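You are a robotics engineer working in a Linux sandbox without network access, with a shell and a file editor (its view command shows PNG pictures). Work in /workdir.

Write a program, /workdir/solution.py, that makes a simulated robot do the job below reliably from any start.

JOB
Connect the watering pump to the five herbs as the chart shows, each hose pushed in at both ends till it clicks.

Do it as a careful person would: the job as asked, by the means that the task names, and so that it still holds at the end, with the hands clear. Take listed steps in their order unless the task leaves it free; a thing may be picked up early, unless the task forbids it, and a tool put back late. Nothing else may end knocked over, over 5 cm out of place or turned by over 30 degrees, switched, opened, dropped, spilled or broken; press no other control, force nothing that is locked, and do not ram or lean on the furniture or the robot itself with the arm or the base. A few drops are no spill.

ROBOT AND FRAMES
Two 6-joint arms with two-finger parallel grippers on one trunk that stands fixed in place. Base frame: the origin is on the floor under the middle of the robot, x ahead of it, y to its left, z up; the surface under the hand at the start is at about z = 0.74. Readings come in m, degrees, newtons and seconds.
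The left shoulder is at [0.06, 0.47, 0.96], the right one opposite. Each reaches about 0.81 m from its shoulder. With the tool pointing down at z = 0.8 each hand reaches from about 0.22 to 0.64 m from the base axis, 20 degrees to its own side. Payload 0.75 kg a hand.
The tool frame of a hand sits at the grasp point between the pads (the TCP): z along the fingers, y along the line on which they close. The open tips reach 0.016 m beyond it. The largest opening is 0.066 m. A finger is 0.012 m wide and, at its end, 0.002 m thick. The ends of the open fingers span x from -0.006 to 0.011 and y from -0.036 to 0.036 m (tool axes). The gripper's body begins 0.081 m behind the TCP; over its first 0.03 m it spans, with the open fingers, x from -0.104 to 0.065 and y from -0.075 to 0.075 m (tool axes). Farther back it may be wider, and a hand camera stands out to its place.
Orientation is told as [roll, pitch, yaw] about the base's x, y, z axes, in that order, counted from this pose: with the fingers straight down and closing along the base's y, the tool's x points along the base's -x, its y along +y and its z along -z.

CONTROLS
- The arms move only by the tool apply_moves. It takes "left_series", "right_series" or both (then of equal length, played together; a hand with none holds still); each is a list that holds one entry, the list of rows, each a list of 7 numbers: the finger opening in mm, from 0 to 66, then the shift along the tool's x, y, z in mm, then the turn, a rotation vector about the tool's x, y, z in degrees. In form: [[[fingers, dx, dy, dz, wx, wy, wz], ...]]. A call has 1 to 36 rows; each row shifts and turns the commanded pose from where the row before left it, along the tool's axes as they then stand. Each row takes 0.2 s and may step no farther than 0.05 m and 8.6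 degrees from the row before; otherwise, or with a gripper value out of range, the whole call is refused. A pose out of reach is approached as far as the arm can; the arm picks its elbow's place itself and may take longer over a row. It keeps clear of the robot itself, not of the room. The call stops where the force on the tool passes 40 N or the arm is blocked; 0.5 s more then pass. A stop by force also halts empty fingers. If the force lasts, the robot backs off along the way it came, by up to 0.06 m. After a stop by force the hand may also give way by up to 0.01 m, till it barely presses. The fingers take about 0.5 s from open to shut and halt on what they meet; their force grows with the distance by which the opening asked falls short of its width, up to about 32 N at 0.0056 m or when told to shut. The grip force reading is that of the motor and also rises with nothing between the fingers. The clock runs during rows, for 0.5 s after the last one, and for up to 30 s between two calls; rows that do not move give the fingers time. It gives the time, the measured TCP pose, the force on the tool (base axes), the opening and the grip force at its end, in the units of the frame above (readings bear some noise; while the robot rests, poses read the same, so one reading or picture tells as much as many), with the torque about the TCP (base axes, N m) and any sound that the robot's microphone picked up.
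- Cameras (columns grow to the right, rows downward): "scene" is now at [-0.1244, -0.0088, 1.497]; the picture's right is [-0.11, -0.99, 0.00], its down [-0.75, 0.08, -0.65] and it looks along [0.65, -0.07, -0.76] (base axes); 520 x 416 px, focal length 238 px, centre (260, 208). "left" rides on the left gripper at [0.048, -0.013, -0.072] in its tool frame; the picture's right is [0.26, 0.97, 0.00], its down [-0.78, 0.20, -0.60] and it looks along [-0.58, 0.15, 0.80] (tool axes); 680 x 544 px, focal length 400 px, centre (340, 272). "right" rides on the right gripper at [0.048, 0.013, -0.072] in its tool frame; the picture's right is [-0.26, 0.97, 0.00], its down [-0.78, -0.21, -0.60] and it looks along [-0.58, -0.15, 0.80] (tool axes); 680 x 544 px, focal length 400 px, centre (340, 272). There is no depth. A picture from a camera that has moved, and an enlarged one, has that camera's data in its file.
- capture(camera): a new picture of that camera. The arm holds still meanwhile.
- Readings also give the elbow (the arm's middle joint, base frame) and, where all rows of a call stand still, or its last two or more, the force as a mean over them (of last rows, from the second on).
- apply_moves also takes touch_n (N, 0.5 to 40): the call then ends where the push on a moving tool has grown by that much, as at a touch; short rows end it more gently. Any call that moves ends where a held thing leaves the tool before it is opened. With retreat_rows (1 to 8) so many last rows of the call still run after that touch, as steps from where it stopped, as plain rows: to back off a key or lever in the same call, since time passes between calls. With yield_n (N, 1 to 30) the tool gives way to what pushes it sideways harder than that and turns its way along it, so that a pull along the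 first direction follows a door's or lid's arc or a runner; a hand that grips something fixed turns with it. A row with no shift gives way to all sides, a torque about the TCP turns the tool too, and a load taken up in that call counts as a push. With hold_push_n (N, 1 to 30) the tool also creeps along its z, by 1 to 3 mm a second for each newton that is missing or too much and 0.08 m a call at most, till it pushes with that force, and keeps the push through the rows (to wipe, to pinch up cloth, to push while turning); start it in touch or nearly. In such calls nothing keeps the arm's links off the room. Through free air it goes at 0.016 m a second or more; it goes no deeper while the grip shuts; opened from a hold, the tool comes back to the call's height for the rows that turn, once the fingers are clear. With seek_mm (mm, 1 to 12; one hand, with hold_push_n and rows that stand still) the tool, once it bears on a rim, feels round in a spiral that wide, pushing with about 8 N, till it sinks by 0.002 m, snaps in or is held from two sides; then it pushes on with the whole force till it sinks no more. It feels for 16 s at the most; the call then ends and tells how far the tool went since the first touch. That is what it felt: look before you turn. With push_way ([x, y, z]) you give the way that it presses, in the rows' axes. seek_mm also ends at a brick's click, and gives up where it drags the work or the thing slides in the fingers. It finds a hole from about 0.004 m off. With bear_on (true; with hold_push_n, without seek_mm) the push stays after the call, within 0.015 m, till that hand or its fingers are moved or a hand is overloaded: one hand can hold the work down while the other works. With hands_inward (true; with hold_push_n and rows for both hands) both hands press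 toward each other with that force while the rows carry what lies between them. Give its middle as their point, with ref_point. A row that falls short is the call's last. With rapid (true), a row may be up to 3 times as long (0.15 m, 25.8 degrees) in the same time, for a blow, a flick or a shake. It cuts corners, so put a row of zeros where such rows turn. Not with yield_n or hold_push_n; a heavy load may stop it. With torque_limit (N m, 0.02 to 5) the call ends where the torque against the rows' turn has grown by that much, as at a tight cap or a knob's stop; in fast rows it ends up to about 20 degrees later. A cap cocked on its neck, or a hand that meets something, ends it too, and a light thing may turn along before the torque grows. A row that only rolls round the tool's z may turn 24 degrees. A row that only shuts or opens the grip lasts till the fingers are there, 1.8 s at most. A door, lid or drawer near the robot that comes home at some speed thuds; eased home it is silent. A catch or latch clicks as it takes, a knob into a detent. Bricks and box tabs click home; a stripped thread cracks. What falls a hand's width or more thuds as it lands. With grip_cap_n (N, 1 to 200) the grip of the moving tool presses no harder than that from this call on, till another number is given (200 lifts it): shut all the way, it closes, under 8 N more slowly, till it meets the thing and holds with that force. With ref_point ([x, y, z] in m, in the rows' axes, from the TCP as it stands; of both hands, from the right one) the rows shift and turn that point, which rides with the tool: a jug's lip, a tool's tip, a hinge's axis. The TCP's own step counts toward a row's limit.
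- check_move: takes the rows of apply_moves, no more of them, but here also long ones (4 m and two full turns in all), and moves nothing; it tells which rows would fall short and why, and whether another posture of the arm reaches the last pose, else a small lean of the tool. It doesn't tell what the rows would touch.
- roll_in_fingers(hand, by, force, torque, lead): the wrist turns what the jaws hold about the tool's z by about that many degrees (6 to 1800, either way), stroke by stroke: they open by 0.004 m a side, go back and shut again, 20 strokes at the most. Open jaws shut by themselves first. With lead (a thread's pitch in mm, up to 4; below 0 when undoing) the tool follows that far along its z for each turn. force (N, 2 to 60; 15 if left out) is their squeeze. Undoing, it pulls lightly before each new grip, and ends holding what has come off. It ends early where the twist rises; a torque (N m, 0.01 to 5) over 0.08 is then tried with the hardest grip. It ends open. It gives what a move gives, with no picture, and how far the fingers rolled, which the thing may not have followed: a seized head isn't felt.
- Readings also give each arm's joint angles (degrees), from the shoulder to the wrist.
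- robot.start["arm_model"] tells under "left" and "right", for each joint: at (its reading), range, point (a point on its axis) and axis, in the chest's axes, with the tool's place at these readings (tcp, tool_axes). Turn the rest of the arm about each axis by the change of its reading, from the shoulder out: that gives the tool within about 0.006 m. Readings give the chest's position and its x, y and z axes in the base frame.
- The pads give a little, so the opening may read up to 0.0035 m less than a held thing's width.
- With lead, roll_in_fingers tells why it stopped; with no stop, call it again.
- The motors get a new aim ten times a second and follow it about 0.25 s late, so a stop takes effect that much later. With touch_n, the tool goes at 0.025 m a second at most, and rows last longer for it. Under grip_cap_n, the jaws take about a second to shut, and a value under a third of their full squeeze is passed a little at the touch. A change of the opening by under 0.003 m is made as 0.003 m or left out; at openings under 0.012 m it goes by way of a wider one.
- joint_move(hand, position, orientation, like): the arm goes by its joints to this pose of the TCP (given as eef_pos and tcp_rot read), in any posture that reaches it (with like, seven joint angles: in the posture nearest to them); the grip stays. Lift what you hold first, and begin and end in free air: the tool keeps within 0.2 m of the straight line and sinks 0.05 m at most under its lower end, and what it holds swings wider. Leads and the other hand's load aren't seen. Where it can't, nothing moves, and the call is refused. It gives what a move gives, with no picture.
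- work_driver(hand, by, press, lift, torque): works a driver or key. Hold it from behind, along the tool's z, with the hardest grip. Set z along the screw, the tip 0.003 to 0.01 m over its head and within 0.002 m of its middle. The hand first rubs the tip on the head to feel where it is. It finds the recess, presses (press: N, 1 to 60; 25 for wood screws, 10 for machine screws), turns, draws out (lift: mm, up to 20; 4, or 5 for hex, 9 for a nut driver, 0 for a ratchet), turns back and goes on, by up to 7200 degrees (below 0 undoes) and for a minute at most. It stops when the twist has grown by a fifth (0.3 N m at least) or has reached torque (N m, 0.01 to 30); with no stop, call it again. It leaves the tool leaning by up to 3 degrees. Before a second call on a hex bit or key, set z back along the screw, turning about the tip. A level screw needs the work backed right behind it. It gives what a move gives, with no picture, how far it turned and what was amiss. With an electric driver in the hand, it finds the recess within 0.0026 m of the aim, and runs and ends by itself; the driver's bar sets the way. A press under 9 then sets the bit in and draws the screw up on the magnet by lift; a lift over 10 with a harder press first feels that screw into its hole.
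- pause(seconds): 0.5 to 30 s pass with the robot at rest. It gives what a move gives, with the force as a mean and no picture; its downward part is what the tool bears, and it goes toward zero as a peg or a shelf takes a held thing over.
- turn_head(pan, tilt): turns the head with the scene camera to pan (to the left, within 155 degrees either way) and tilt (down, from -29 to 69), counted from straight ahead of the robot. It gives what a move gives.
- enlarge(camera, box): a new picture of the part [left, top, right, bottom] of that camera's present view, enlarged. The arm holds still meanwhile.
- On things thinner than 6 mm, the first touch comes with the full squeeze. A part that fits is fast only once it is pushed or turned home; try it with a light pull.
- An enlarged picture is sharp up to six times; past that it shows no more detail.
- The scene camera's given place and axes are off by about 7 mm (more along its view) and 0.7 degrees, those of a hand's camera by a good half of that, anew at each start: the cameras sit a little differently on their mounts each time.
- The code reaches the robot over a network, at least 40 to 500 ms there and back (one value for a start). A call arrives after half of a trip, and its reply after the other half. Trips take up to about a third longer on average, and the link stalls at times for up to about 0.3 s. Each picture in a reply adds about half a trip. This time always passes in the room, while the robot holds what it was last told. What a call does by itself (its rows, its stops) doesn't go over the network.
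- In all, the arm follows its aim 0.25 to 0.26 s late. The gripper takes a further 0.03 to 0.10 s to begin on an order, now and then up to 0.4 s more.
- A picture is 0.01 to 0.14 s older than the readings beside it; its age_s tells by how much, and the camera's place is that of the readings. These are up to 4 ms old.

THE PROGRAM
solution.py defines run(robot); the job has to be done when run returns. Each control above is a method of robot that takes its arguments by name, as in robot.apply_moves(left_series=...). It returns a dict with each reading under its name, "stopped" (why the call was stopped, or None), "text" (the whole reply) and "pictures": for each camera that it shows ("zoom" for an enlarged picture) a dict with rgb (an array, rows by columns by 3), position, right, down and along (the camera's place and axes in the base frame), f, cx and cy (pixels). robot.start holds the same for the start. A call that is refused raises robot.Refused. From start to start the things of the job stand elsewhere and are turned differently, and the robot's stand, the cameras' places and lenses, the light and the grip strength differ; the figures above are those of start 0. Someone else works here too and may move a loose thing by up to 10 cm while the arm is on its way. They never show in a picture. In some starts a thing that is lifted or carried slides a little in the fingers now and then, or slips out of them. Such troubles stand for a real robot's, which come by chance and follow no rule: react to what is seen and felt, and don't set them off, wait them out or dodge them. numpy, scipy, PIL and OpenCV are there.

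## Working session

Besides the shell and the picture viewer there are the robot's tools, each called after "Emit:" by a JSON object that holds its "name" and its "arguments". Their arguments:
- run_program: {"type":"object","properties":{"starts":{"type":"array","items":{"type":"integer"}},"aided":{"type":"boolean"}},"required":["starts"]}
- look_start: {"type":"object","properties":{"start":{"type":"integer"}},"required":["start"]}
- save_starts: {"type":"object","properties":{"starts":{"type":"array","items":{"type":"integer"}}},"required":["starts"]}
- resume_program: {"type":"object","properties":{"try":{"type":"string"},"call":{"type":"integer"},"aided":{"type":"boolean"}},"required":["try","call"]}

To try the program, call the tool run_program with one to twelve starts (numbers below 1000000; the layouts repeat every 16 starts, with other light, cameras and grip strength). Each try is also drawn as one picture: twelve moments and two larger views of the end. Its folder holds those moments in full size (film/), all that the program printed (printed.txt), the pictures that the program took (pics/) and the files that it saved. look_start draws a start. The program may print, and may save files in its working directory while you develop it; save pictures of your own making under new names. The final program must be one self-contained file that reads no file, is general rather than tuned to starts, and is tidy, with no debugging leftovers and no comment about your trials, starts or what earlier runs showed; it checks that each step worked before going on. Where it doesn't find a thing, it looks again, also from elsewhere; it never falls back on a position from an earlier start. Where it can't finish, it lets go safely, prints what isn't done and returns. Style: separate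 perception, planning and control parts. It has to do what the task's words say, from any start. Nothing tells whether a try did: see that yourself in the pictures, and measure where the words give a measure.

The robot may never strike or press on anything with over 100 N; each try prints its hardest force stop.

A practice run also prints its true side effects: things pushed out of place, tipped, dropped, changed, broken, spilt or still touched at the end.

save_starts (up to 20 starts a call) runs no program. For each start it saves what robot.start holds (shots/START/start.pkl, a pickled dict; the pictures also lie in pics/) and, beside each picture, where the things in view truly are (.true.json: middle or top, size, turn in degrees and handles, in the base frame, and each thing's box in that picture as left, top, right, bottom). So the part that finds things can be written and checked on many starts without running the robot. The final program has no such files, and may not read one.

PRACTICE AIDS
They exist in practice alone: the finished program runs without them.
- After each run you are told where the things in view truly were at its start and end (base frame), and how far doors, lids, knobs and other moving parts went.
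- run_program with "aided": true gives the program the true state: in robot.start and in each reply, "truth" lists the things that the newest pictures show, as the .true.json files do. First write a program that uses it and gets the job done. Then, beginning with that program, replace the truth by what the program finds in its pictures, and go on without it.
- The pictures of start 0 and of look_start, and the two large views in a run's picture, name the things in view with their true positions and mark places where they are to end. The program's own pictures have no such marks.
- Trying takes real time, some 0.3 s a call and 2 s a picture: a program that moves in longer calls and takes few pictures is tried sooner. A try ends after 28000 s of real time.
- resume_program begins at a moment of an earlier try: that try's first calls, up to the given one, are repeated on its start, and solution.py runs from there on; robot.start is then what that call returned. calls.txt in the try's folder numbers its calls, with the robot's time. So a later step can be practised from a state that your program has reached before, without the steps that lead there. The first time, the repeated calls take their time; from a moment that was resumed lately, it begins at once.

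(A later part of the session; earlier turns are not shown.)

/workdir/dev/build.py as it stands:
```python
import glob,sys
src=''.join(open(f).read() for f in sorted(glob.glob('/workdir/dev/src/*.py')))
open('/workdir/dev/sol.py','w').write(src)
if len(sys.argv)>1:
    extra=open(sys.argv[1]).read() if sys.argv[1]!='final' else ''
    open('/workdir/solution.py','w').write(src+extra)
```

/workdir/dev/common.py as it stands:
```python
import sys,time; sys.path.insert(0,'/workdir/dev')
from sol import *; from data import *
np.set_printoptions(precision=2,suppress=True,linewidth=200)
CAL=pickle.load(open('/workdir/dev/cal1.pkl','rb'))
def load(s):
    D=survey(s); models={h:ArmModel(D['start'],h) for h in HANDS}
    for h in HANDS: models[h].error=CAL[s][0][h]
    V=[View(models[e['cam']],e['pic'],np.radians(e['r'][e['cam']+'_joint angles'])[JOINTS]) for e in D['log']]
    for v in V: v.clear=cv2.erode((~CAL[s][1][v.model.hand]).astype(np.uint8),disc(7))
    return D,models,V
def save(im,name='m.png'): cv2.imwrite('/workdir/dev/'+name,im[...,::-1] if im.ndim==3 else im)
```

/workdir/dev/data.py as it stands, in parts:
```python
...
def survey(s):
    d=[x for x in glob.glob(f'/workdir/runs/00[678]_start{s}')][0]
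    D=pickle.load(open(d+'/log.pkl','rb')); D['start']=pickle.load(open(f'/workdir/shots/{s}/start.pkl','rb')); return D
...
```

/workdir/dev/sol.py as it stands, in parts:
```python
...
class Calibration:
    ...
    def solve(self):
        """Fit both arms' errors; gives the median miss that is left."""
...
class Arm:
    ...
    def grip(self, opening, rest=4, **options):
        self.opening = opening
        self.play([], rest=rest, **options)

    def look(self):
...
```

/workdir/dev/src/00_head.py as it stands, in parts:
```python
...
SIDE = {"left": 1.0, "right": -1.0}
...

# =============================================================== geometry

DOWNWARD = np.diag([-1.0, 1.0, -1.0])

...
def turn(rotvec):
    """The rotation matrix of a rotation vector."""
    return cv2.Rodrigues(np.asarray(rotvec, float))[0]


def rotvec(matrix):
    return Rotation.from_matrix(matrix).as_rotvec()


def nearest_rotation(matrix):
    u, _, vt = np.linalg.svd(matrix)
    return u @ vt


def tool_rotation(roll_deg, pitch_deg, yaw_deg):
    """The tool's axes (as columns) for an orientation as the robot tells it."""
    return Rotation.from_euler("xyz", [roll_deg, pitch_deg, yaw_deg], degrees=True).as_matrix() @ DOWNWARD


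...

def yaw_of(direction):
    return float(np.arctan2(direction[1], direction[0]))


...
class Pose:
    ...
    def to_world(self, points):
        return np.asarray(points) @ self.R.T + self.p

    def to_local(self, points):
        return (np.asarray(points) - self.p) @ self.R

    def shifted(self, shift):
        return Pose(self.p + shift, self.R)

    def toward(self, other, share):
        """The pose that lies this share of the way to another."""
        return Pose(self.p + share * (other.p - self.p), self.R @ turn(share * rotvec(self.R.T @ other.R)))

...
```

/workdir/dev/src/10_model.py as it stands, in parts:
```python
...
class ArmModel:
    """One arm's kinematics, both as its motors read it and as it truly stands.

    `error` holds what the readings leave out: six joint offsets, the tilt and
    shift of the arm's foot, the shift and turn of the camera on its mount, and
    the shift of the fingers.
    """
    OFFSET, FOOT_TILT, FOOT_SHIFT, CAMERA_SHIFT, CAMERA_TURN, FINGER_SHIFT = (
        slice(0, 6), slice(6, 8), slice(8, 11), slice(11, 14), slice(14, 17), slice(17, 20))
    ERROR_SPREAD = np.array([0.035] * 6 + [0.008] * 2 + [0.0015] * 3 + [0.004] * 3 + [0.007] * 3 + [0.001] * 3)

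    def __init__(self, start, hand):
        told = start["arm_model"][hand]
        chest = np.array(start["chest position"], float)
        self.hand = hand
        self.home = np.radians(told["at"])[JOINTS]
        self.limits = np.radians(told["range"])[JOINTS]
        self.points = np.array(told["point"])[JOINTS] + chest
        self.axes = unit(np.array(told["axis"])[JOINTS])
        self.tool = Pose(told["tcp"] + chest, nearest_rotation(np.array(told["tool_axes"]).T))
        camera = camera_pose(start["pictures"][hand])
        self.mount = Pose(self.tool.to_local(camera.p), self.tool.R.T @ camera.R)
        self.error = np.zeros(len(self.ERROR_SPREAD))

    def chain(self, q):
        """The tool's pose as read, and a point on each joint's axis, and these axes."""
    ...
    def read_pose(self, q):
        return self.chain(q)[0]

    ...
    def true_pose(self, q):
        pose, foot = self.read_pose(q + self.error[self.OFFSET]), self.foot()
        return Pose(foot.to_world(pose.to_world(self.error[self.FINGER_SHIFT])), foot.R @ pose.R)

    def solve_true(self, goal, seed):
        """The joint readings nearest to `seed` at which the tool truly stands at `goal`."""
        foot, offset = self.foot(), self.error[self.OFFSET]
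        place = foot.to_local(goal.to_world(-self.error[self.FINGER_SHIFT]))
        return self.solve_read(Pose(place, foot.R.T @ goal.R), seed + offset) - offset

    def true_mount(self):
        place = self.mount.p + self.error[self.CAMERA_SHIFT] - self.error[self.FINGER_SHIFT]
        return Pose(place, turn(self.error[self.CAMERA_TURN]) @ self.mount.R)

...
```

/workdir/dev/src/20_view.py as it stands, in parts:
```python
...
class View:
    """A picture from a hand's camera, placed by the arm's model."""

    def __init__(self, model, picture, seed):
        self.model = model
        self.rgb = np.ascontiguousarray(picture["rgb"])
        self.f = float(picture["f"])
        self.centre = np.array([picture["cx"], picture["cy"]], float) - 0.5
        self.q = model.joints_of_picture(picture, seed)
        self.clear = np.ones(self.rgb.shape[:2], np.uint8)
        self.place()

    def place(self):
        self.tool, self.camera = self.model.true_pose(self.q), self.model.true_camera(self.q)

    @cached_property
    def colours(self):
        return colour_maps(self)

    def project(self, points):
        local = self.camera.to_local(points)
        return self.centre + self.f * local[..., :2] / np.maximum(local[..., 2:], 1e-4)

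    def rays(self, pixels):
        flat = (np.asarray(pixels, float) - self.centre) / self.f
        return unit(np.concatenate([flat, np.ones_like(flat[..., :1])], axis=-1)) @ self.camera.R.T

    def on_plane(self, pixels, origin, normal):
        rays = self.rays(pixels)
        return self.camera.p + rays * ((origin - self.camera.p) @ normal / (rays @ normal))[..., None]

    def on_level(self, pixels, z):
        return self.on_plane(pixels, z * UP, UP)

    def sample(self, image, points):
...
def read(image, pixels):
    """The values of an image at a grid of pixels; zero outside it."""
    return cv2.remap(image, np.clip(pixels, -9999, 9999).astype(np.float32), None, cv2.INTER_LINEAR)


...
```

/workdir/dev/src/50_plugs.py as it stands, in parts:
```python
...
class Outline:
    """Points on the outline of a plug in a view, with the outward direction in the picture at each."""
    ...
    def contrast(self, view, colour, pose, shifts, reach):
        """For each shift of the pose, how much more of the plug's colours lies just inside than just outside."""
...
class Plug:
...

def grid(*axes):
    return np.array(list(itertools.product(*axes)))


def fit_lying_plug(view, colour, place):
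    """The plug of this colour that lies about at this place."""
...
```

```bash
cd /workdir && python3 - <<'E'
p='dev/src/10_model.py'; s=open(p).read()
s=s.replace('''    def true_mount(self):''','''    def place_point(self, q, point_of, place):
        """Turn the first three joints till a point of the arm is at a place."""
        q = np.array(q, float)
        for _ in range(20):
            pose, points, axes = self.chain(q)
            point = point_of(pose, points)
            if np.linalg.norm(place - point) < 1e-4:
                break
            jac = np.cross(axes[:3], point - points[:3]).T
            step = np.linalg.solve(jac.T @ jac + 1e-5 * np.eye(3), jac.T @ (place - point))
            q[:3] += step * min(1.0, 0.4 / np.abs(step).max())
        return q

    def posture(self, goal):
        """The joint readings, with the elbow up and the wrist bent down, for a true pose; None out of easy reach."""
        wrist = goal.to_world(self.tool.to_local(self.points[4]))
        out = wrist - self.points[1]
        if np.linalg.norm(out) > self.EASY_REACH or np.hypot(*out[:2]) < 0.15:
            return None
        swing = (yaw_of(out) - yaw_of(self.points[4] - self.points[1])) * np.sign(self.axes[0, 2])
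        q = self.place_point(np.r_[self.home[0] + swing, 0.6, 1.6, 0, 0, 0], lambda _, points: points[4], wrist)
        straight, _, axes = self.chain(q)
        frame = nearest_rotation(np.stack([axes[3], axes[4], np.cross(axes[3], axes[4])], axis=1))
        bend = Rotation.from_matrix(frame.T @ goal.R @ straight.R.T @ frame).as_euler("XYX")
        q[3:] = bend * [1, 1, np.sign(axes[3] @ axes[5])]
        q = self.solve_true(goal, q - self.error[self.OFFSET])
        within = (q > self.limits[:, 0] + self.LIMIT_MARGIN) & (q < self.limits[:, 1] - self.LIMIT_MARGIN)
        reached = np.linalg.norm(self.true_pose(q).p - goal.p) < 1e-3
        return q if reached and within.all() and q[4] > self.LEAST_BEND else None

    def path(self, start, end, step):
        """Postures from one to another: the tool goes straight while the wrist's joints turn evenly."""
        first, last = self.read_pose(start), self.read_pose(end)
        turned = max(np.abs(end - start).max(), np.linalg.norm(rotvec(first.R.T @ last.R)))
        count = int(np.ceil(max(np.linalg.norm(last.p - first.p) / step, turned / np.radians(7), 1)))
        return [self.place_point(start + share * (end - start), lambda pose, _: pose.p,
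                                 first.p + share * (last.p - first.p))
                for share in np.arange(1, count) / count] + [end]

    def true_mount(self):''')
s=s.replace('''    def __init__(self, start, hand):
        told''','''    EASY_REACH, LIMIT_MARGIN, LEAST_BEND = 0.585, np.radians(4), np.radians(9)

    def __init__(self, start, hand):
        told''').replace("[0.001] * 3)\n\n    EASY","[0.001] * 3)\n    EASY")
open(p,'w').write(s)

p='dev/src/00_head.py'; s=open(p).read()
s=s.replace('''    def toward(self''','''    def moved(self, shift):
        """Shifted along its own axes."""
        return Pose(self.to_world(shift), self.R)

    def __matmul__(self, other):
        return Pose(self.to_world(other.p), self.R @ other.R)

    def inverse(self):
        return Pose(-self.p @ self.R, self.R.T)

    def toward(self''')
s=s.replace('''def yaw_of''','''def grid(*axes):
    return np.array(list(itertools.product(*axes)))


def yaw_of''')
s=s.replace('''

# =============================================================== geometry''','''
# The gripper in its tool axes: the corners of the finger on the side of +y when shut, at three levels,
# and the low and high corners of its rail, its motor, its bracket and its camera.
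FINGER_END = np.array([0.0035, 0.0, 0.0164])
FINGER = np.array([[[-0.0015, 0.0, 0.0164], [0.0085, 0.0, 0.0164], [0.0085, 0.0017, 0.0164], [-0.0015, 0.0017, 0.0164]],
                   [[-0.025, 0.0057, -0.045], [0.025, 0.0057, -0.045], [0.025, 0.028, -0.045], [-0.025, 0.028, -0.045]],
                   [[-0.018, 0.006, -0.072], [0.018, 0.006, -0.072], [0.018, 0.028, -0.072], [-0.018, 0.028, -0.072]]])
GRIPPER_BOXES = np.array([[[-0.021, -0.076, -0.098], [0.018, 0.076, -0.072]],
                          [[-0.04, -0.03, -0.17], [0.03, 0.03, -0.098]],
                          [[-0.104, -0.022, -0.135], [-0.04, 0.022, -0.098]],
                          [[0.042, -0.028, -0.09], [0.066, 0.028, -0.068]]])
WIDE_OPEN = 0.066

# The robot's own platform, just behind the table's edge.
PLATFORM_X, PLATFORM_Z = 0.17, 0.83


# =============================================================== geometry''')
open(p,'w').write(s)
p='dev/src/50_plugs.py'; s=open(p).read()
s=s.replace('''def grid(*axes):
    return np.array(list(itertools.product(*axes)))


''','')
s+='''

def fit_held_plug(view, colour, expected):
    """The plug between the fingers, with its pose in the tool's axes; it can slide along the pads and pivot."""
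    best = Plug(colour, expected, -1.0)
    for turns_deg, step, count, reach in ((np.arange(-8, 9) * 4.0, 0.001, 11, 0.0013),
                                          (np.arange(-4, 5) * 1.0, 0.0003, 6, 0.0006)):
        shifts = grid(range(-count, count + 1), [0], range(-count, count + 1)) * step
        found = []
        for angle in np.radians(turns_deg):
            held = Pose(best.pose.p, turn([0, angle, 0]) @ best.pose.R)
            pose = view.tool @ held
            scores = Outline(view, pose, 0.001).contrast(view, colour, pose, shifts @ view.tool.R.T, reach)
            found.append(Plug(colour, held.shifted(shifts[scores.argmax()]), float(scores.max())))
        best = max(found, key=lambda plug: plug.quality)
    return best
'''
open(p,'w').write(s)

p='dev/src/20_view.py'; s=open(p).read()
s=s.replace("def __init__(self, model, picture, seed):","def __init__(self, model, picture, seed, opening=WIDE_OPEN):")
s=s.replace('''        self.clear = np.ones(self.rgb.shape[:2], np.uint8)
        self.place()
''','''        self.opening = opening
        self.place()
''')
s=s.replace('''    @cached_property
    def colours''','''    @cached_property
    def clear(self):
        """One where the hand's own fingers are not in the picture."""
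        mask = np.ones(self.rgb.shape[:2], np.uint8)
        for side in (1, -1):
            corners = (FINGER[:2].reshape(-1, 3) + [0, self.opening / 2, 0]) * [1, side, 1]
            hull = cv2.convexHull(self.project(self.tool.to_world(corners)).astype(np.float32))
            cv2.fillConvexPoly(mask, np.round(hull).astype(np.int32), 0)
        return mask

    @cached_property
    def colours''')
open(p,'w').write(s)
E
python3 dev/build.py; cd dev; cat > t10.py <<'E'
from common import *
import json
ims=[]
D=survey(0); m=ArmModel(D['start'],'left'); m.error=CAL[0][0]['left']; mr=ArmModel(D['start'],'right'); mr.error=CAL[0][0]['right']
def pic(f):
    j=json.load(open(f+'.json')); j['rgb']=cv2.imread(f+'.png')[...,::-1]; return j
print(json.load(open('/workdir/runs/009_start0/pics/032_left.json')).keys())
for mm,f,w in ((m,'009_start0/pics/032_left',0.0147),(m,'009_start0/pics/027_left',0.04),(mr,'009_start0/pics/050_right',0.066)):
    v=View(mm,pic('/workdir/runs/'+f),mm.home,w); im=(255*(v.rgb/255.)**0.55).astype(np.uint8)
    im[cv2.morphologyEx(v.clear,cv2.MORPH_GRADIENT,np.ones((2,2),np.uint8))>0]=(0,255,0)
    if w<0.02:
        R=tool_rotation(0,-25,0); p=fit_held_plug(v,'black',Pose(np.array([0,0,0.012]),R.T)); print(p.quality,R@p.pose.p*1000,np.degrees(rotvec(R@p.pose.R)))
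        o=Outline(v,v.tool@p.pose,0.001)
        for u in v.project((v.tool@p.pose).to_world(o.points)): cv2.circle(im,tuple(np.round(u).astype(int)),1,(0,255,255),-1)
    ims.append(cv2.resize(im[::-1,::-1],None,fx=.85,fy=.85))
save(np.hstack(ims))
t=time.time()
for h,mm in (('left',m),('right',mr)):
  for p,r in (([.464,.2,.79],(0,-25,0)),([.3,.3,.76],(0,-25,90)),([.25,.4,.76],(0,-25,90)),([.2,.09,.76],(0,-25,90)),([.464,0,.79],(0,-25,0)),([.464,.4,.79],(0,-27,0))):
    q=mm.posture(Pose(np.array(p)*[1,SIDE[h],1],tool_rotation(*np.array(r)*[SIDE[h],1,SIDE[h]]))); print(h,p,None if q is None else np.degrees(q).round())
print(time.time()-t)
E
python3 t10.py
```

```text
dict_keys(['position', 'right', 'down', 'along', 'f', 'cx', 'cy', 'age_s'])
0.3451082408428192 [ 10.56   0.   -12.95] [0. 1. 0.]
left [0.464, 0.2, 0.79] [ 40.  31. 104. -33.  28.  64.]
left [0.3, 0.3, 0.76] [ 47.  28. 121. -21.  51. 150.]
left [0.25, 0.4, 0.76] [ 39.  18. 144. -30.  38. 154.]
left [0.2, 0.09, 0.76] [ 74.  44.  85.  -6.  73. 163.]
left [0.464, 0, 0.79] [ 56.  57.  52. -23.  57.  63.]
left [0.464, 0.4, 0.79] None
right [0.464, 0.2, 0.79] [ 39.  31. 104. -33.  32.  62.]
right [0.3, 0.3, 0.76] [ 46.  28. 120. -21.  54. 147.]
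right [0.25, 0.4, 0.76] [ 38.  18. 143. -31.  41. 151.]
right [0.2, 0.09, 0.76] [ 72.  44.  85.  -6.  77. 161.]
right [0.464, 0, 0.79] [ 55.  57.  51. -23.  61.  61.]
right [0.464, 0.4, 0.79] [ 12.  20. 127. -42.  11.  48.]
0.014556884765625
```

View /workdir/dev/m.png

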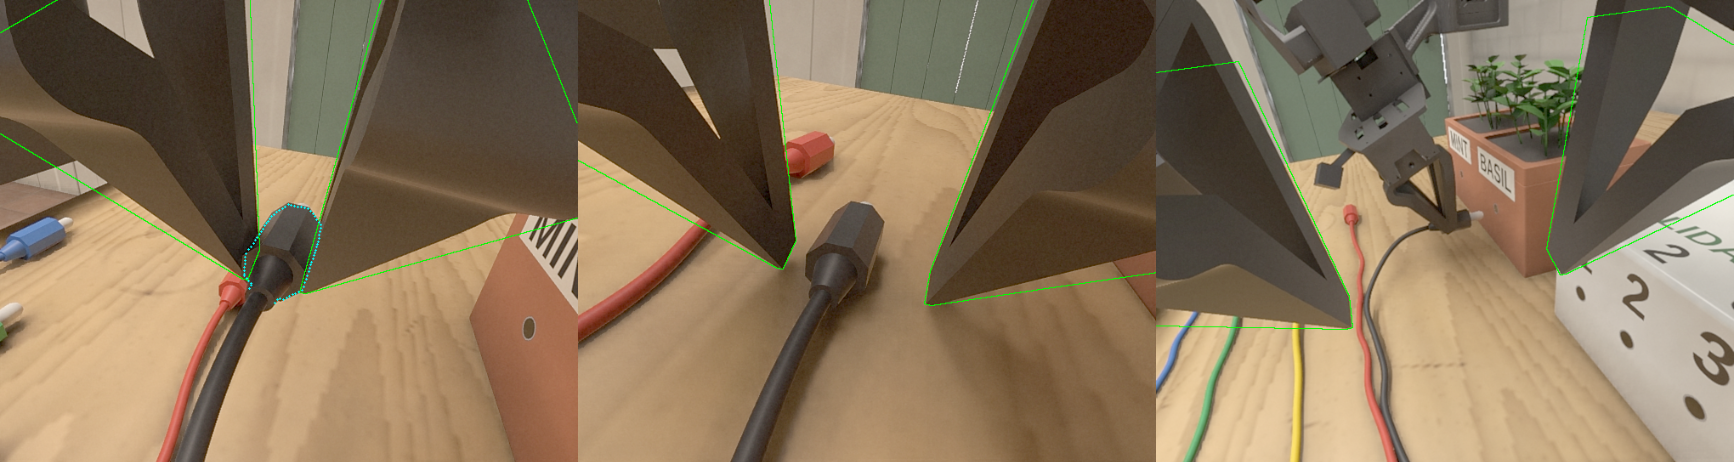

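```bash
cd /workdir/dev; ls -la . src; wc -l src/*; cat src/00_head.py src/10_model.py
```

```text
.:
total 24872
drwxr-xr-x 3 agent agent     4096 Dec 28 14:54 .
drwxr-xr-x 7 agent agent     4096 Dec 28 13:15 ..
-rw-r--r-- 1 agent agent     2215 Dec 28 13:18 base.py
-rw-r--r-- 1 agent agent      280 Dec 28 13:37 build.py
-rw-r--r-- 1 agent agent 11844713 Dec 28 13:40 cal0.pkl
-rw-r--r-- 1 agent agent 11845481 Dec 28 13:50 cal1.pkl
-rw-r--r-- 1 agent agent      692 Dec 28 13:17 cam.py
-rw-r--r-- 1 agent agent      646 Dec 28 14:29 common.py
-rw-r--r-- 1 agent agent      423 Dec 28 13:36 data.py
-rw-r--r-- 1 agent agent     1426 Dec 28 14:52 e1.py
-rw-r--r-- 1 agent agent     1388 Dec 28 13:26 errfit.py
-rw-r--r-- 1 agent agent     2491 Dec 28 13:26 errfit2.py
-rw-r--r-- 1 agent agent     1122 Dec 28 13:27 errfit3.py
-rw-r--r-- 1 agent agent     1619 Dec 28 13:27 errfit4.py
-rw-r--r-- 1 agent agent     2460 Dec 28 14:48 explib.py
-rw-r--r-- 1 agent agent     1278 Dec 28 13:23 kin.py
-rw-r--r-- 1 agent agent    15894 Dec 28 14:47 layouts.pkl
-rw-r--r-- 1 agent agent  1133528 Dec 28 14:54 m.png
-rw-r--r-- 1 agent agent   450986 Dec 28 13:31 m2.png
-rw-r--r-- 1 agent agent      577 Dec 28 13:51 mkexp.py
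-rw-r--r-- 1 agent agent      505 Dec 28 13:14 mont.py
-rw-r--r-- 1 agent agent     1484 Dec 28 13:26 ortho.py
-rw-r--r-- 1 agent agent     4498 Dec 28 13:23 sfm.py
-rw-r--r-- 1 agent agent      686 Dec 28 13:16 sheet.py
-rw-r--r-- 1 agent agent    34031 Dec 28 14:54 sol.py
drwxr-xr-x 2 agent agent     4096 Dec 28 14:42 src
-rw-r--r-- 1 agent agent      587 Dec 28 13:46 t1.py
-rw-r--r-- 1 agent agent     1481 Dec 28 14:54 t10.py
-rw-r--r-- 1 agent agent     1098 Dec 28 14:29 t2.py
-rw-r--r-- 1 agent agent      775 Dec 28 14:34 t3.py
-rw-r--r-- 1 agent agent     1090 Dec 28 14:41 t4.py
-rw-r--r-- 1 agent agent     1580 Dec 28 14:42 t5.py
-rw-r--r-- 1 agent agent     1334 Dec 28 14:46 t6.py
-rw-r--r-- 1 agent agent      720 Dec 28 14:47 t7.py
-rw-r--r-- 1 agent agent     1351 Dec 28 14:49 t8.py
-rw-r--r-- 1 agent agent      729 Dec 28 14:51 t9.py
-rw-r--r-- 1 agent agent     1519 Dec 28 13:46 t_calib.py
-rw-r--r-- 1 agent agent     1557 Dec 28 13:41 t_finger.py

src:
total 56
drwxr-xr-x 2 agent agent 4096 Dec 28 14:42 .
drwxr-xr-x 3 agent agent 4096 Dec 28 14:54 ..
-rw-r--r-- 1 agent agent 4304 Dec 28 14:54 00_head.py
-rw-r--r-- 1 agent agent 6729 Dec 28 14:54 10_model.py
-rw-r--r-- 1 agent agent 3754 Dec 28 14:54 20_view.py
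-rw-r--r-- 1 agent agent 5723 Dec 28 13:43 30_calib.py
-rw-r--r-- 1 agent agent 1579 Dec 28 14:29 40_sockets.py
-rw-r--r-- 1 agent agent 7741 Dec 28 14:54 50_plugs.py
-rw-r--r-- 1 agent agent 4201 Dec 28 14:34 70_control.py
  126 src/00_head.py
  132 src/10_model.py
   97 src/20_view.py
  118 src/30_calib.py
   30 src/40_sockets.py
  156 src/50_plugs.py
   84 src/70_control.py
  743 total
"""Connect the watering pump to the five herbs as the chart shows.

The hand cameras first calibrate both arms on the wood grain of the table, then
find the sockets and read the chart.  Each plug is picked up, measured between
the fingers, lined up with its socket and pushed in till it clicks.

Parts: geometry, arm model, perception, planning, control, the job.
Lengths are in metres and angles in radians unless a name says otherwise.
"""
import itertools
from dataclasses import dataclass, field
from functools import cached_property

import cv2
import numpy as np
from scipy import ndimage
from scipy.optimize import least_squares, linear_sum_assignment
from scipy.spatial.transform import Rotation

HANDS = ("left", "right")
SIDE = {"left": 1.0, "right": -1.0}
OTHER = {"left": "right", "right": "left"}
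UP = np.array([0.0, 0.0, 1.0])
TABLE_Z = 0.74

# A plug along its axis, counted from the middle of its body toward its tip.
BODY_HALF, BODY_R = 0.013, 0.008
TIP_END, TIP_R = 0.025, 0.0035
CONE_END, CONE_R = -0.024, (0.005, 0.0032)
HOSE_R, HOSE_LENGTH = 0.002, 0.51

# The fronts of the pump and the planters.
SOCKET_Z, SOCKET_R = TABLE_Z + 0.040, 0.0038
OUTLET_PITCH = 0.036
LABEL_RISE, LABEL_SIZE = 0.032, (0.076, 0.024)

# The gripper in its tool axes: the corners of the finger on the side of +y when shut, at three levels,
# and the low and high corners of its rail, its motor, its bracket and its camera.
FINGER_END = np.array([0.0035, 0.0, 0.0164])
FINGER = np.array([[[-0.0015, 0.0, 0.0164], [0.0085, 0.0, 0.0164], [0.0085, 0.0017, 0.0164], [-0.0015, 0.0017, 0.0164]],
                   [[-0.025, 0.0057, -0.045], [0.025, 0.0057, -0.045], [0.025, 0.028, -0.045], [-0.025, 0.028, -0.045]],
                   [[-0.018, 0.006, -0.072], [0.018, 0.006, -0.072], [0.018, 0.028, -0.072], [-0.018, 0.028, -0.072]]])
GRIPPER_BOXES = np.array([[[-0.021, -0.076, -0.098], [0.018, 0.076, -0.072]],
                          [[-0.04, -0.03, -0.17], [0.03, 0.03, -0.098]],
                          [[-0.104, -0.022, -0.135], [-0.04, 0.022, -0.098]],
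                          [[0.042, -0.028, -0.09], [0.066, 0.028, -0.068]]])
WIDE_OPEN = 0.066

# The robot's own platform, just behind the table's edge.
PLATFORM_X, PLATFORM_Z = 0.17, 0.83


# =============================================================== geometry

DOWNWARD = np.diag([-1.0, 1.0, -1.0])


def unit(v):
    return v / np.linalg.norm(v, axis=-1, keepdims=True)


def turn(rotvec):
    """The rotation matrix of a rotation vector."""
    return cv2.Rodrigues(np.asarray(rotvec, float))[0]


def rotvec(matrix):
    return Rotation.from_matrix(matrix).as_rotvec()


def nearest_rotation(matrix):
    u, _, vt = np.linalg.svd(matrix)
    return u @ vt


def tool_rotation(roll_deg, pitch_deg, yaw_deg):
    """The tool's axes (as columns) for an orientation as the robot tells it."""
    return Rotation.from_euler("xyz", [roll_deg, pitch_deg, yaw_deg], degrees=True).as_matrix() @ DOWNWARD


def heading(yaw):
    return np.array([np.cos(yaw), np.sin(yaw), 0.0])


def grid(*axes):
    return np.array(list(itertools.product(*axes)))


def yaw_of(direction):
    return float(np.arctan2(direction[1], direction[0]))


@dataclass
class Pose:
    p: np.ndarray
    R: np.ndarray

    def to_world(self, points):
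        return np.asarray(points) @ self.R.T + self.p

    def to_local(self, points):
        return (np.asarray(points) - self.p) @ self.R

    def shifted(self, shift):
        return Pose(self.p + shift, self.R)

    def moved(self, shift):
        """Shifted along its own axes."""
        return Pose(self.to_world(shift), self.R)

    def __matmul__(self, other):
        return Pose(self.to_world(other.p), self.R @ other.R)

    def inverse(self):
        return Pose(-self.p @ self.R, self.R.T)

    def toward(self, other, share):
        """The pose that lies this share of the way to another."""
        return Pose(self.p + share * (other.p - self.p), self.R @ turn(share * rotvec(self.R.T @ other.R)))

    def steps_to(self, other, step, step_turn):
        far = np.linalg.norm(other.p - self.p) / step
        turned = np.linalg.norm(rotvec(self.R.T @ other.R)) / step_turn
        count = max(1, int(np.ceil(max(far, turned))))
        return [self.toward(other, (i + 1) / count) for i in range(count)]


# ============================================================== arm model

JOINTS = [0, 1, 3, 4, 5, 6]


def camera_pose(picture):
    axes = np.stack([picture["right"], picture["down"], picture["along"]], axis=1)
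    return Pose(np.array(picture["position"], float), nearest_rotation(axes))


class ArmModel:
    """One arm's kinematics, both as its motors read it and as it truly stands.

    `error` holds what the readings leave out: six joint offsets, the tilt and
    shift of the arm's foot, the shift and turn of the camera on its mount, and
    the shift of the fingers.
    """
    OFFSET, FOOT_TILT, FOOT_SHIFT, CAMERA_SHIFT, CAMERA_TURN, FINGER_SHIFT = (
        slice(0, 6), slice(6, 8), slice(8, 11), slice(11, 14), slice(14, 17), slice(17, 20))
    ERROR_SPREAD = np.array([0.035] * 6 + [0.008] * 2 + [0.0015] * 3 + [0.004] * 3 + [0.007] * 3 + [0.001] * 3)
    EASY_REACH, LIMIT_MARGIN, LEAST_BEND = 0.585, np.radians(4), np.radians(9)

    def __init__(self, start, hand):
        told = start["arm_model"][hand]
        chest = np.array(start["chest position"], float)
        self.hand = hand
        self.home = np.radians(told["at"])[JOINTS]
        self.limits = np.radians(told["range"])[JOINTS]
        self.points = np.array(told["point"])[JOINTS] + chest
        self.axes = unit(np.array(told["axis"])[JOINTS])
        self.tool = Pose(told["tcp"] + chest, nearest_rotation(np.array(told["tool_axes"]).T))
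        camera = camera_pose(start["pictures"][hand])
        self.mount = Pose(self.tool.to_local(camera.p), self.tool.R.T @ camera.R)
        self.error = np.zeros(len(self.ERROR_SPREAD))

    def chain(self, q):
        """The tool's pose as read, and a point on each joint's axis, and these axes."""
        rotation, shift = np.eye(3), np.zeros(3)
        points, axes = np.empty((6, 3)), np.empty((6, 3))
        for i in range(6):
            points[i], axes[i] = rotation @ self.points[i] + shift, rotation @ self.axes[i]
            rotation = rotation @ turn(self.axes[i] * (q[i] - self.home[i]))
            shift = points[i] - rotation @ self.points[i]
        return Pose(rotation @ self.tool.p + shift, rotation @ self.tool.R), points, axes

    def read_pose(self, q):
        return self.chain(q)[0]

    def jacobian(self, q):
        pose, points, axes = self.chain(q)
        return np.vstack([np.cross(axes, pose.p - points).T, axes.T])

    def solve_read(self, goal, seed, damping=1e-6):
        """The joint readings nearest to `seed` at which the tool reads `goal`."""
        q = np.array(seed, float)
        for _ in range(25):
            pose, points, axes = self.chain(q)
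            miss = np.r_[goal.p - pose.p, rotvec(goal.R @ pose.R.T)]
            if np.abs(miss).max() < 2e-6:
                break
            jac = np.vstack([np.cross(axes, pose.p - points).T, axes.T])
            step = np.linalg.solve(jac.T @ jac + damping * np.eye(6), jac.T @ miss)
            q += step * min(1.0, 0.3 / max(np.abs(step).max(), 1e-9))
        return q

    def foot(self):
        tilt = turn(np.r_[self.error[self.FOOT_TILT], 0.0])
        return Pose(self.points[1] - tilt @ self.points[1] + self.error[self.FOOT_SHIFT], tilt)

    def true_pose(self, q):
        pose, foot = self.read_pose(q + self.error[self.OFFSET]), self.foot()
        return Pose(foot.to_world(pose.to_world(self.error[self.FINGER_SHIFT])), foot.R @ pose.R)

    def solve_true(self, goal, seed):
        """The joint readings nearest to `seed` at which the tool truly stands at `goal`."""
        foot, offset = self.foot(), self.error[self.OFFSET]
        place = foot.to_local(goal.to_world(-self.error[self.FINGER_SHIFT]))
        return self.solve_read(Pose(place, foot.R.T @ goal.R), seed + offset) - offset

    def place_point(self, q, point_of, place):
        """Turn the first three joints till a point of the arm is at a place."""
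        q = np.array(q, float)
        for _ in range(20):
            pose, points, axes = self.chain(q)
            point = point_of(pose, points)
            if np.linalg.norm(place - point) < 1e-4:
                break
            jac = np.cross(axes[:3], point - points[:3]).T
            step = np.linalg.solve(jac.T @ jac + 1e-5 * np.eye(3), jac.T @ (place - point))
            q[:3] += step * min(1.0, 0.4 / np.abs(step).max())
        return q

    def posture(self, goal):
        """The joint readings, with the elbow up and the wrist bent down, for a true pose; None out of easy reach."""
        wrist = goal.to_world(self.tool.to_local(self.points[4]))
        out = wrist - self.points[1]
        if np.linalg.norm(out) > self.EASY_REACH or np.hypot(*out[:2]) < 0.15:
            return None
        swing = (yaw_of(out) - yaw_of(self.points[4] - self.points[1])) * np.sign(self.axes[0, 2])
        q = self.place_point(np.r_[self.home[0] + swing, 0.6, 1.6, 0, 0, 0], lambda _, points: points[4], wrist)
        straight, _, axes = self.chain(q)
        frame = nearest_rotation(np.stack([axes[3], axes[4], np.cross(axes[3], axes[4])], axis=1))
        bend = Rotation.from_matrix(frame.T @ goal.R @ straight.R.T @ frame).as_euler("XYX")
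        q[3:] = bend * [1, 1, np.sign(axes[3] @ axes[5])]
        q = self.solve_true(goal, q - self.error[self.OFFSET])
        within = (q > self.limits[:, 0] + self.LIMIT_MARGIN) & (q < self.limits[:, 1] - self.LIMIT_MARGIN)
        reached = np.linalg.norm(self.true_pose(q).p - goal.p) < 1e-3
        return q if reached and within.all() and q[4] > self.LEAST_BEND else None

    def path(self, start, end, step):
        """Postures from one to another: the tool goes straight while the wrist's joints turn evenly."""
        first, last = self.read_pose(start), self.read_pose(end)
        turned = max(np.abs(end - start).max(), np.linalg.norm(rotvec(first.R.T @ last.R)))
        count = int(np.ceil(max(np.linalg.norm(last.p - first.p) / step, turned / np.radians(7), 1)))
        return [self.place_point(start + share * (end - start), lambda pose, _: pose.p,
                                 first.p + share * (last.p - first.p))
                for share in np.arange(1, count) / count] + [end]

    def true_mount(self):
        place = self.mount.p + self.error[self.CAMERA_SHIFT] - self.error[self.FINGER_SHIFT]
        return Pose(place, turn(self.error[self.CAMERA_TURN]) @ self.mount.R)

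    def true_camera(self, q):
        tool, mount = self.true_pose(q), self.true_mount()
        return Pose(tool.to_world(mount.p), tool.R @ mount.R)

    def joints_of_picture(self, picture, seed):
        camera = camera_pose(picture)
        rotation = camera.R @ self.mount.R.T
        return self.solve_read(Pose(camera.p - rotation @ self.mount.p, rotation), seed, damping=1e-4)
```

```bash
cd /workdir/dev; cat src/20_view.py src/30_calib.py
```

```text
# ================================================= perception: pictures

class View:
    """A picture from a hand's camera, placed by the arm's model."""

    def __init__(self, model, picture, seed, opening=WIDE_OPEN):
        self.model = model
        self.rgb = np.ascontiguousarray(picture["rgb"])
        self.f = float(picture["f"])
        self.centre = np.array([picture["cx"], picture["cy"]], float) - 0.5
        self.q = model.joints_of_picture(picture, seed)
        self.opening = opening
        self.place()

    def place(self):
        self.tool, self.camera = self.model.true_pose(self.q), self.model.true_camera(self.q)

    @cached_property
    def clear(self):
        """One where the hand's own fingers are not in the picture."""
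        mask = np.ones(self.rgb.shape[:2], np.uint8)
        for side in (1, -1):
            corners = (FINGER[:2].reshape(-1, 3) + [0, self.opening / 2, 0]) * [1, side, 1]
            hull = cv2.convexHull(self.project(self.tool.to_world(corners)).astype(np.float32))
            cv2.fillConvexPoly(mask, np.round(hull).astype(np.int32), 0)
        return mask

    @cached_property
    def colours(self):
        return colour_maps(self)

    def project(self, points):
        local = self.camera.to_local(points)
        return self.centre + self.f * local[..., :2] / np.maximum(local[..., 2:], 1e-4)

    def rays(self, pixels):
        flat = (np.asarray(pixels, float) - self.centre) / self.f
        return unit(np.concatenate([flat, np.ones_like(flat[..., :1])], axis=-1)) @ self.camera.R.T

    def on_plane(self, pixels, origin, normal):
        rays = self.rays(pixels)
        return self.camera.p + rays * ((origin - self.camera.p) @ normal / (rays @ normal))[..., None]

    def on_level(self, pixels, z):
        return self.on_plane(pixels, z * UP, UP)

    def sample(self, image, points):
        """The values of an image of this view at a grid of points in the room."""
        return read(image, self.project(points))

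    def flatten(self, sheet):
        """The picture as it falls on a sheet, and where on the sheet it shows anything."""
        return self.sample(self.rgb, sheet.points), self.sample(self.clear * 255, sheet.points) == 255


class Sheet:
    """A rectangle in the room with a grid of pixels on it."""

    def __init__(self, corner, right, down, size, pixel):
        self.corner, self.right, self.down, self.pixel = corner, right, down, pixel
        self.shape = (int(round(size[1] / pixel)), int(round(size[0] / pixel)))
        rows, columns = np.indices(self.shape)
        self.points = self.at(np.stack([columns, rows], axis=-1)).astype(np.float32)

    def at(self, pixels):
        pixels = np.asarray(pixels, float) * self.pixel
        return self.corner + pixels[..., :1] * self.right + pixels[..., 1:] * self.down

    def pixels(self, points):
        shift = np.asarray(points) - self.corner
        return np.stack([shift @ self.right, shift @ self.down], axis=-1) / self.pixel


def table_sheet(z, pixel):
    """The part of the table before the robot, seen from above."""
    return Sheet(np.array([0.66, 0.66, z]), np.array([0.0, -1.0, 0.0]), np.array([-1.0, 0.0, 0.0]),
                 (1.32, 0.52), pixel)


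def disc(diameter):
    size = int(round(diameter)) | 1
    return cv2.getStructuringElement(cv2.MORPH_ELLIPSE, (size, size))


def grey(rgb):
    return cv2.cvtColor(rgb, cv2.COLOR_RGB2GRAY)


def read(image, pixels):
    """The values of an image at a grid of pixels; zero outside it."""
    return cv2.remap(image, np.clip(pixels, -9999, 9999).astype(np.float32), None, cv2.INTER_LINEAR)


def bilinear(image, pixels):
    return ndimage.map_coordinates(image, [pixels[..., 1], pixels[..., 0]], order=1, mode="nearest")


# ============================================== perception: calibration

# Points (tool axes) on the outlines of the two open fingers, near their ends.
FINGER_OUTLINE = np.array([[0.00099, 0.03314, 0.01638], [0.00599, 0.03314, 0.01636], [-0.00315, 0.03357, 0.01168],
                           [-0.0097, 0.0353, -0.00714], [0.00923, 0.03619, 0.01274], [0.01146, 0.04083, 0.0019]])
FINGER_POINTS = np.vstack([FINGER_OUTLINE, FINGER_OUTLINE * [1, -1, 1]])


def finger_silhouette(views):
    """The open fingers: what stays dark in all the pictures of one hand."""
    level = np.percentile([view.rgb[..., 0] for view in views], 75, axis=0).astype(np.float32)
    level = cv2.GaussianBlur(level, (0, 0), 0.7)
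    dark, light = np.percentile(level, [15, 70])
    parts, count = ndimage.label(cv2.morphologyEx((level < (dark + light) / 2).astype(np.uint8),
                                                  cv2.MORPH_OPEN, disc(3)))
    sizes = np.bincount(parts.ravel(), minlength=count + 1)
    sizes[0] = 0
    return np.isin(parts, np.flatnonzero(sizes > 0.03 * level.size))


def signed_distance(mask):
    distance = np.where(mask, 0.5 - ndimage.distance_transform_edt(mask), ndimage.distance_transform_edt(~mask) - 0.5)
    return ndimage.gaussian_filter(distance, 1.0)


def wood_mask(rgb):
    red, green, blue = np.moveaxis(cv2.blur(rgb, (3, 3)).astype(np.float32) + 1.0, -1, 0)
    return (red > 60) & (green > 0.62 * red) & (green < 0.99 * red) & (blue < 0.85 * green) & (blue > 0.33 * green)


class Grain:
    """The marks in the table's wood that one view shows."""

    def __init__(self, view, sheet):
        rgb, seen = view.flatten(sheet)
        steep = unit(view.camera.p - sheet.points)[..., 2] > 0.42
        usable = cv2.erode((seen & steep & wood_mask(rgb)).astype(np.uint8), disc(7))
        level, weight = np.log(grey(rgb) + 20.0).astype(np.float32), usable.astype(np.float32)
        mean = cv2.GaussianBlur(level * weight, (0, 0), 10) / (cv2.GaussianBlur(weight, (0, 0), 10) + 1e-4)
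        image = np.clip(128 + 700 * (level - mean) * weight, 0, 255).astype(np.uint8)
        sift = cv2.SIFT_create(2500, contrastThreshold=0.02, edgeThreshold=14, enable_precise_upscale=True)
        found = list({k.pt: k for k in sift.detect(image, cv2.erode(usable, disc(7)))}.values())
        for keypoint in found:
            keypoint.angle = 0
        self.view, self.places = view, np.zeros((0, 2), np.float32)
        if len(found) >= 20:
            found, looks = sift.compute(image, found)
            self.looks = np.sqrt(looks / (looks.sum(axis=1, keepdims=True) + 1e-6))
            self.places = np.float32([k.pt for k in found])
            self.pixels = view.project(sheet.at(self.places))

    def shared_with(self, other, radius):
        """The pixels in both views of the marks that they share, or None."""
        here, there = self.places, other.places
        if not len(here) or not len(there):
            return None
        likeness = self.looks @ other.looks.T
        for axis in (0, 1):
            likeness[np.abs(here[:, None, axis] - there[:, axis]) > radius] = 0
        rows, best = np.arange(len(here)), likeness.argmax(axis=1)
        mutual, top = likeness.argmax(axis=0)[best] == rows, likeness[rows, best]
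        likeness[rows, best] = 0
        good = np.flatnonzero(mutual & (top > 0.85) & (1 - top < 0.7 * (1 - likeness.max(axis=1))))
        if len(good) < 14:
            return None
        _, agree = cv2.findHomography(here[good], there[best[good]], cv2.RANSAC, 1.3)
        if agree is None or agree.sum() < 14:
            return None
        good = good[agree.ravel() > 0]
        good = good[np.linspace(0, len(good) - 1, min(len(good), 60)).astype(int)]
        return self.pixels[good], other.pixels[best[good]]


class Calibration:
    """Finds the arms' errors from things that must lie at one place in all pictures."""

    def __init__(self, models):
        self.models = models
        self.sheet = table_sheet(TABLE_Z, 0.0008)
        self.grains, self.pairs, self.fingers = [], [], {}

    def add_grain(self, view, radius):
        grain = Grain(view, self.sheet)
        for other in self.grains:
            shared = grain.shared_with(other, radius / self.sheet.pixel)
            if shared is not None:
                self.pairs.append((view, shared[0], other.view, shared[1]))
        self.grains.append(grain)

    def grain_misses(self):
        return np.concatenate([(a.on_level(here, TABLE_Z) - b.on_level(there, TABLE_Z))[:, :2]
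                               for a, here, b, there in self.pairs])

    def finger_misses(self):
        return np.concatenate([bilinear(distance, view.project(view.tool.to_world(FINGER_POINTS)))
                               for view, distance in self.fingers.values()] + [[]])

    def adopt(self, errors):
        for model, error in zip(self.models.values(), np.split(errors, len(self.models))):
            model.error = error
        for grain in self.grains:
            grain.view.place()

    def solve(self):
        """Fit both arms' errors; gives the median miss that is left."""
        spread = np.tile(ArmModel.ERROR_SPREAD, len(self.models))

        def misses(scaled):
            self.adopt(scaled * spread)
            return np.r_[self.grain_misses().ravel() / 0.0006, self.finger_misses() / 0.5, scaled]

        scaled = np.concatenate([model.error for model in self.models.values()]) / spread
        for outlier, rounds in ((20.0, 6), (1.0, 10)):
            scaled = least_squares(misses, scaled, loss="soft_l1", f_scale=outlier, max_nfev=rounds, ftol=1e-4).x
        self.adopt(scaled * spread)
        return float(np.median(np.linalg.norm(self.grain_misses(), axis=1)))
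```

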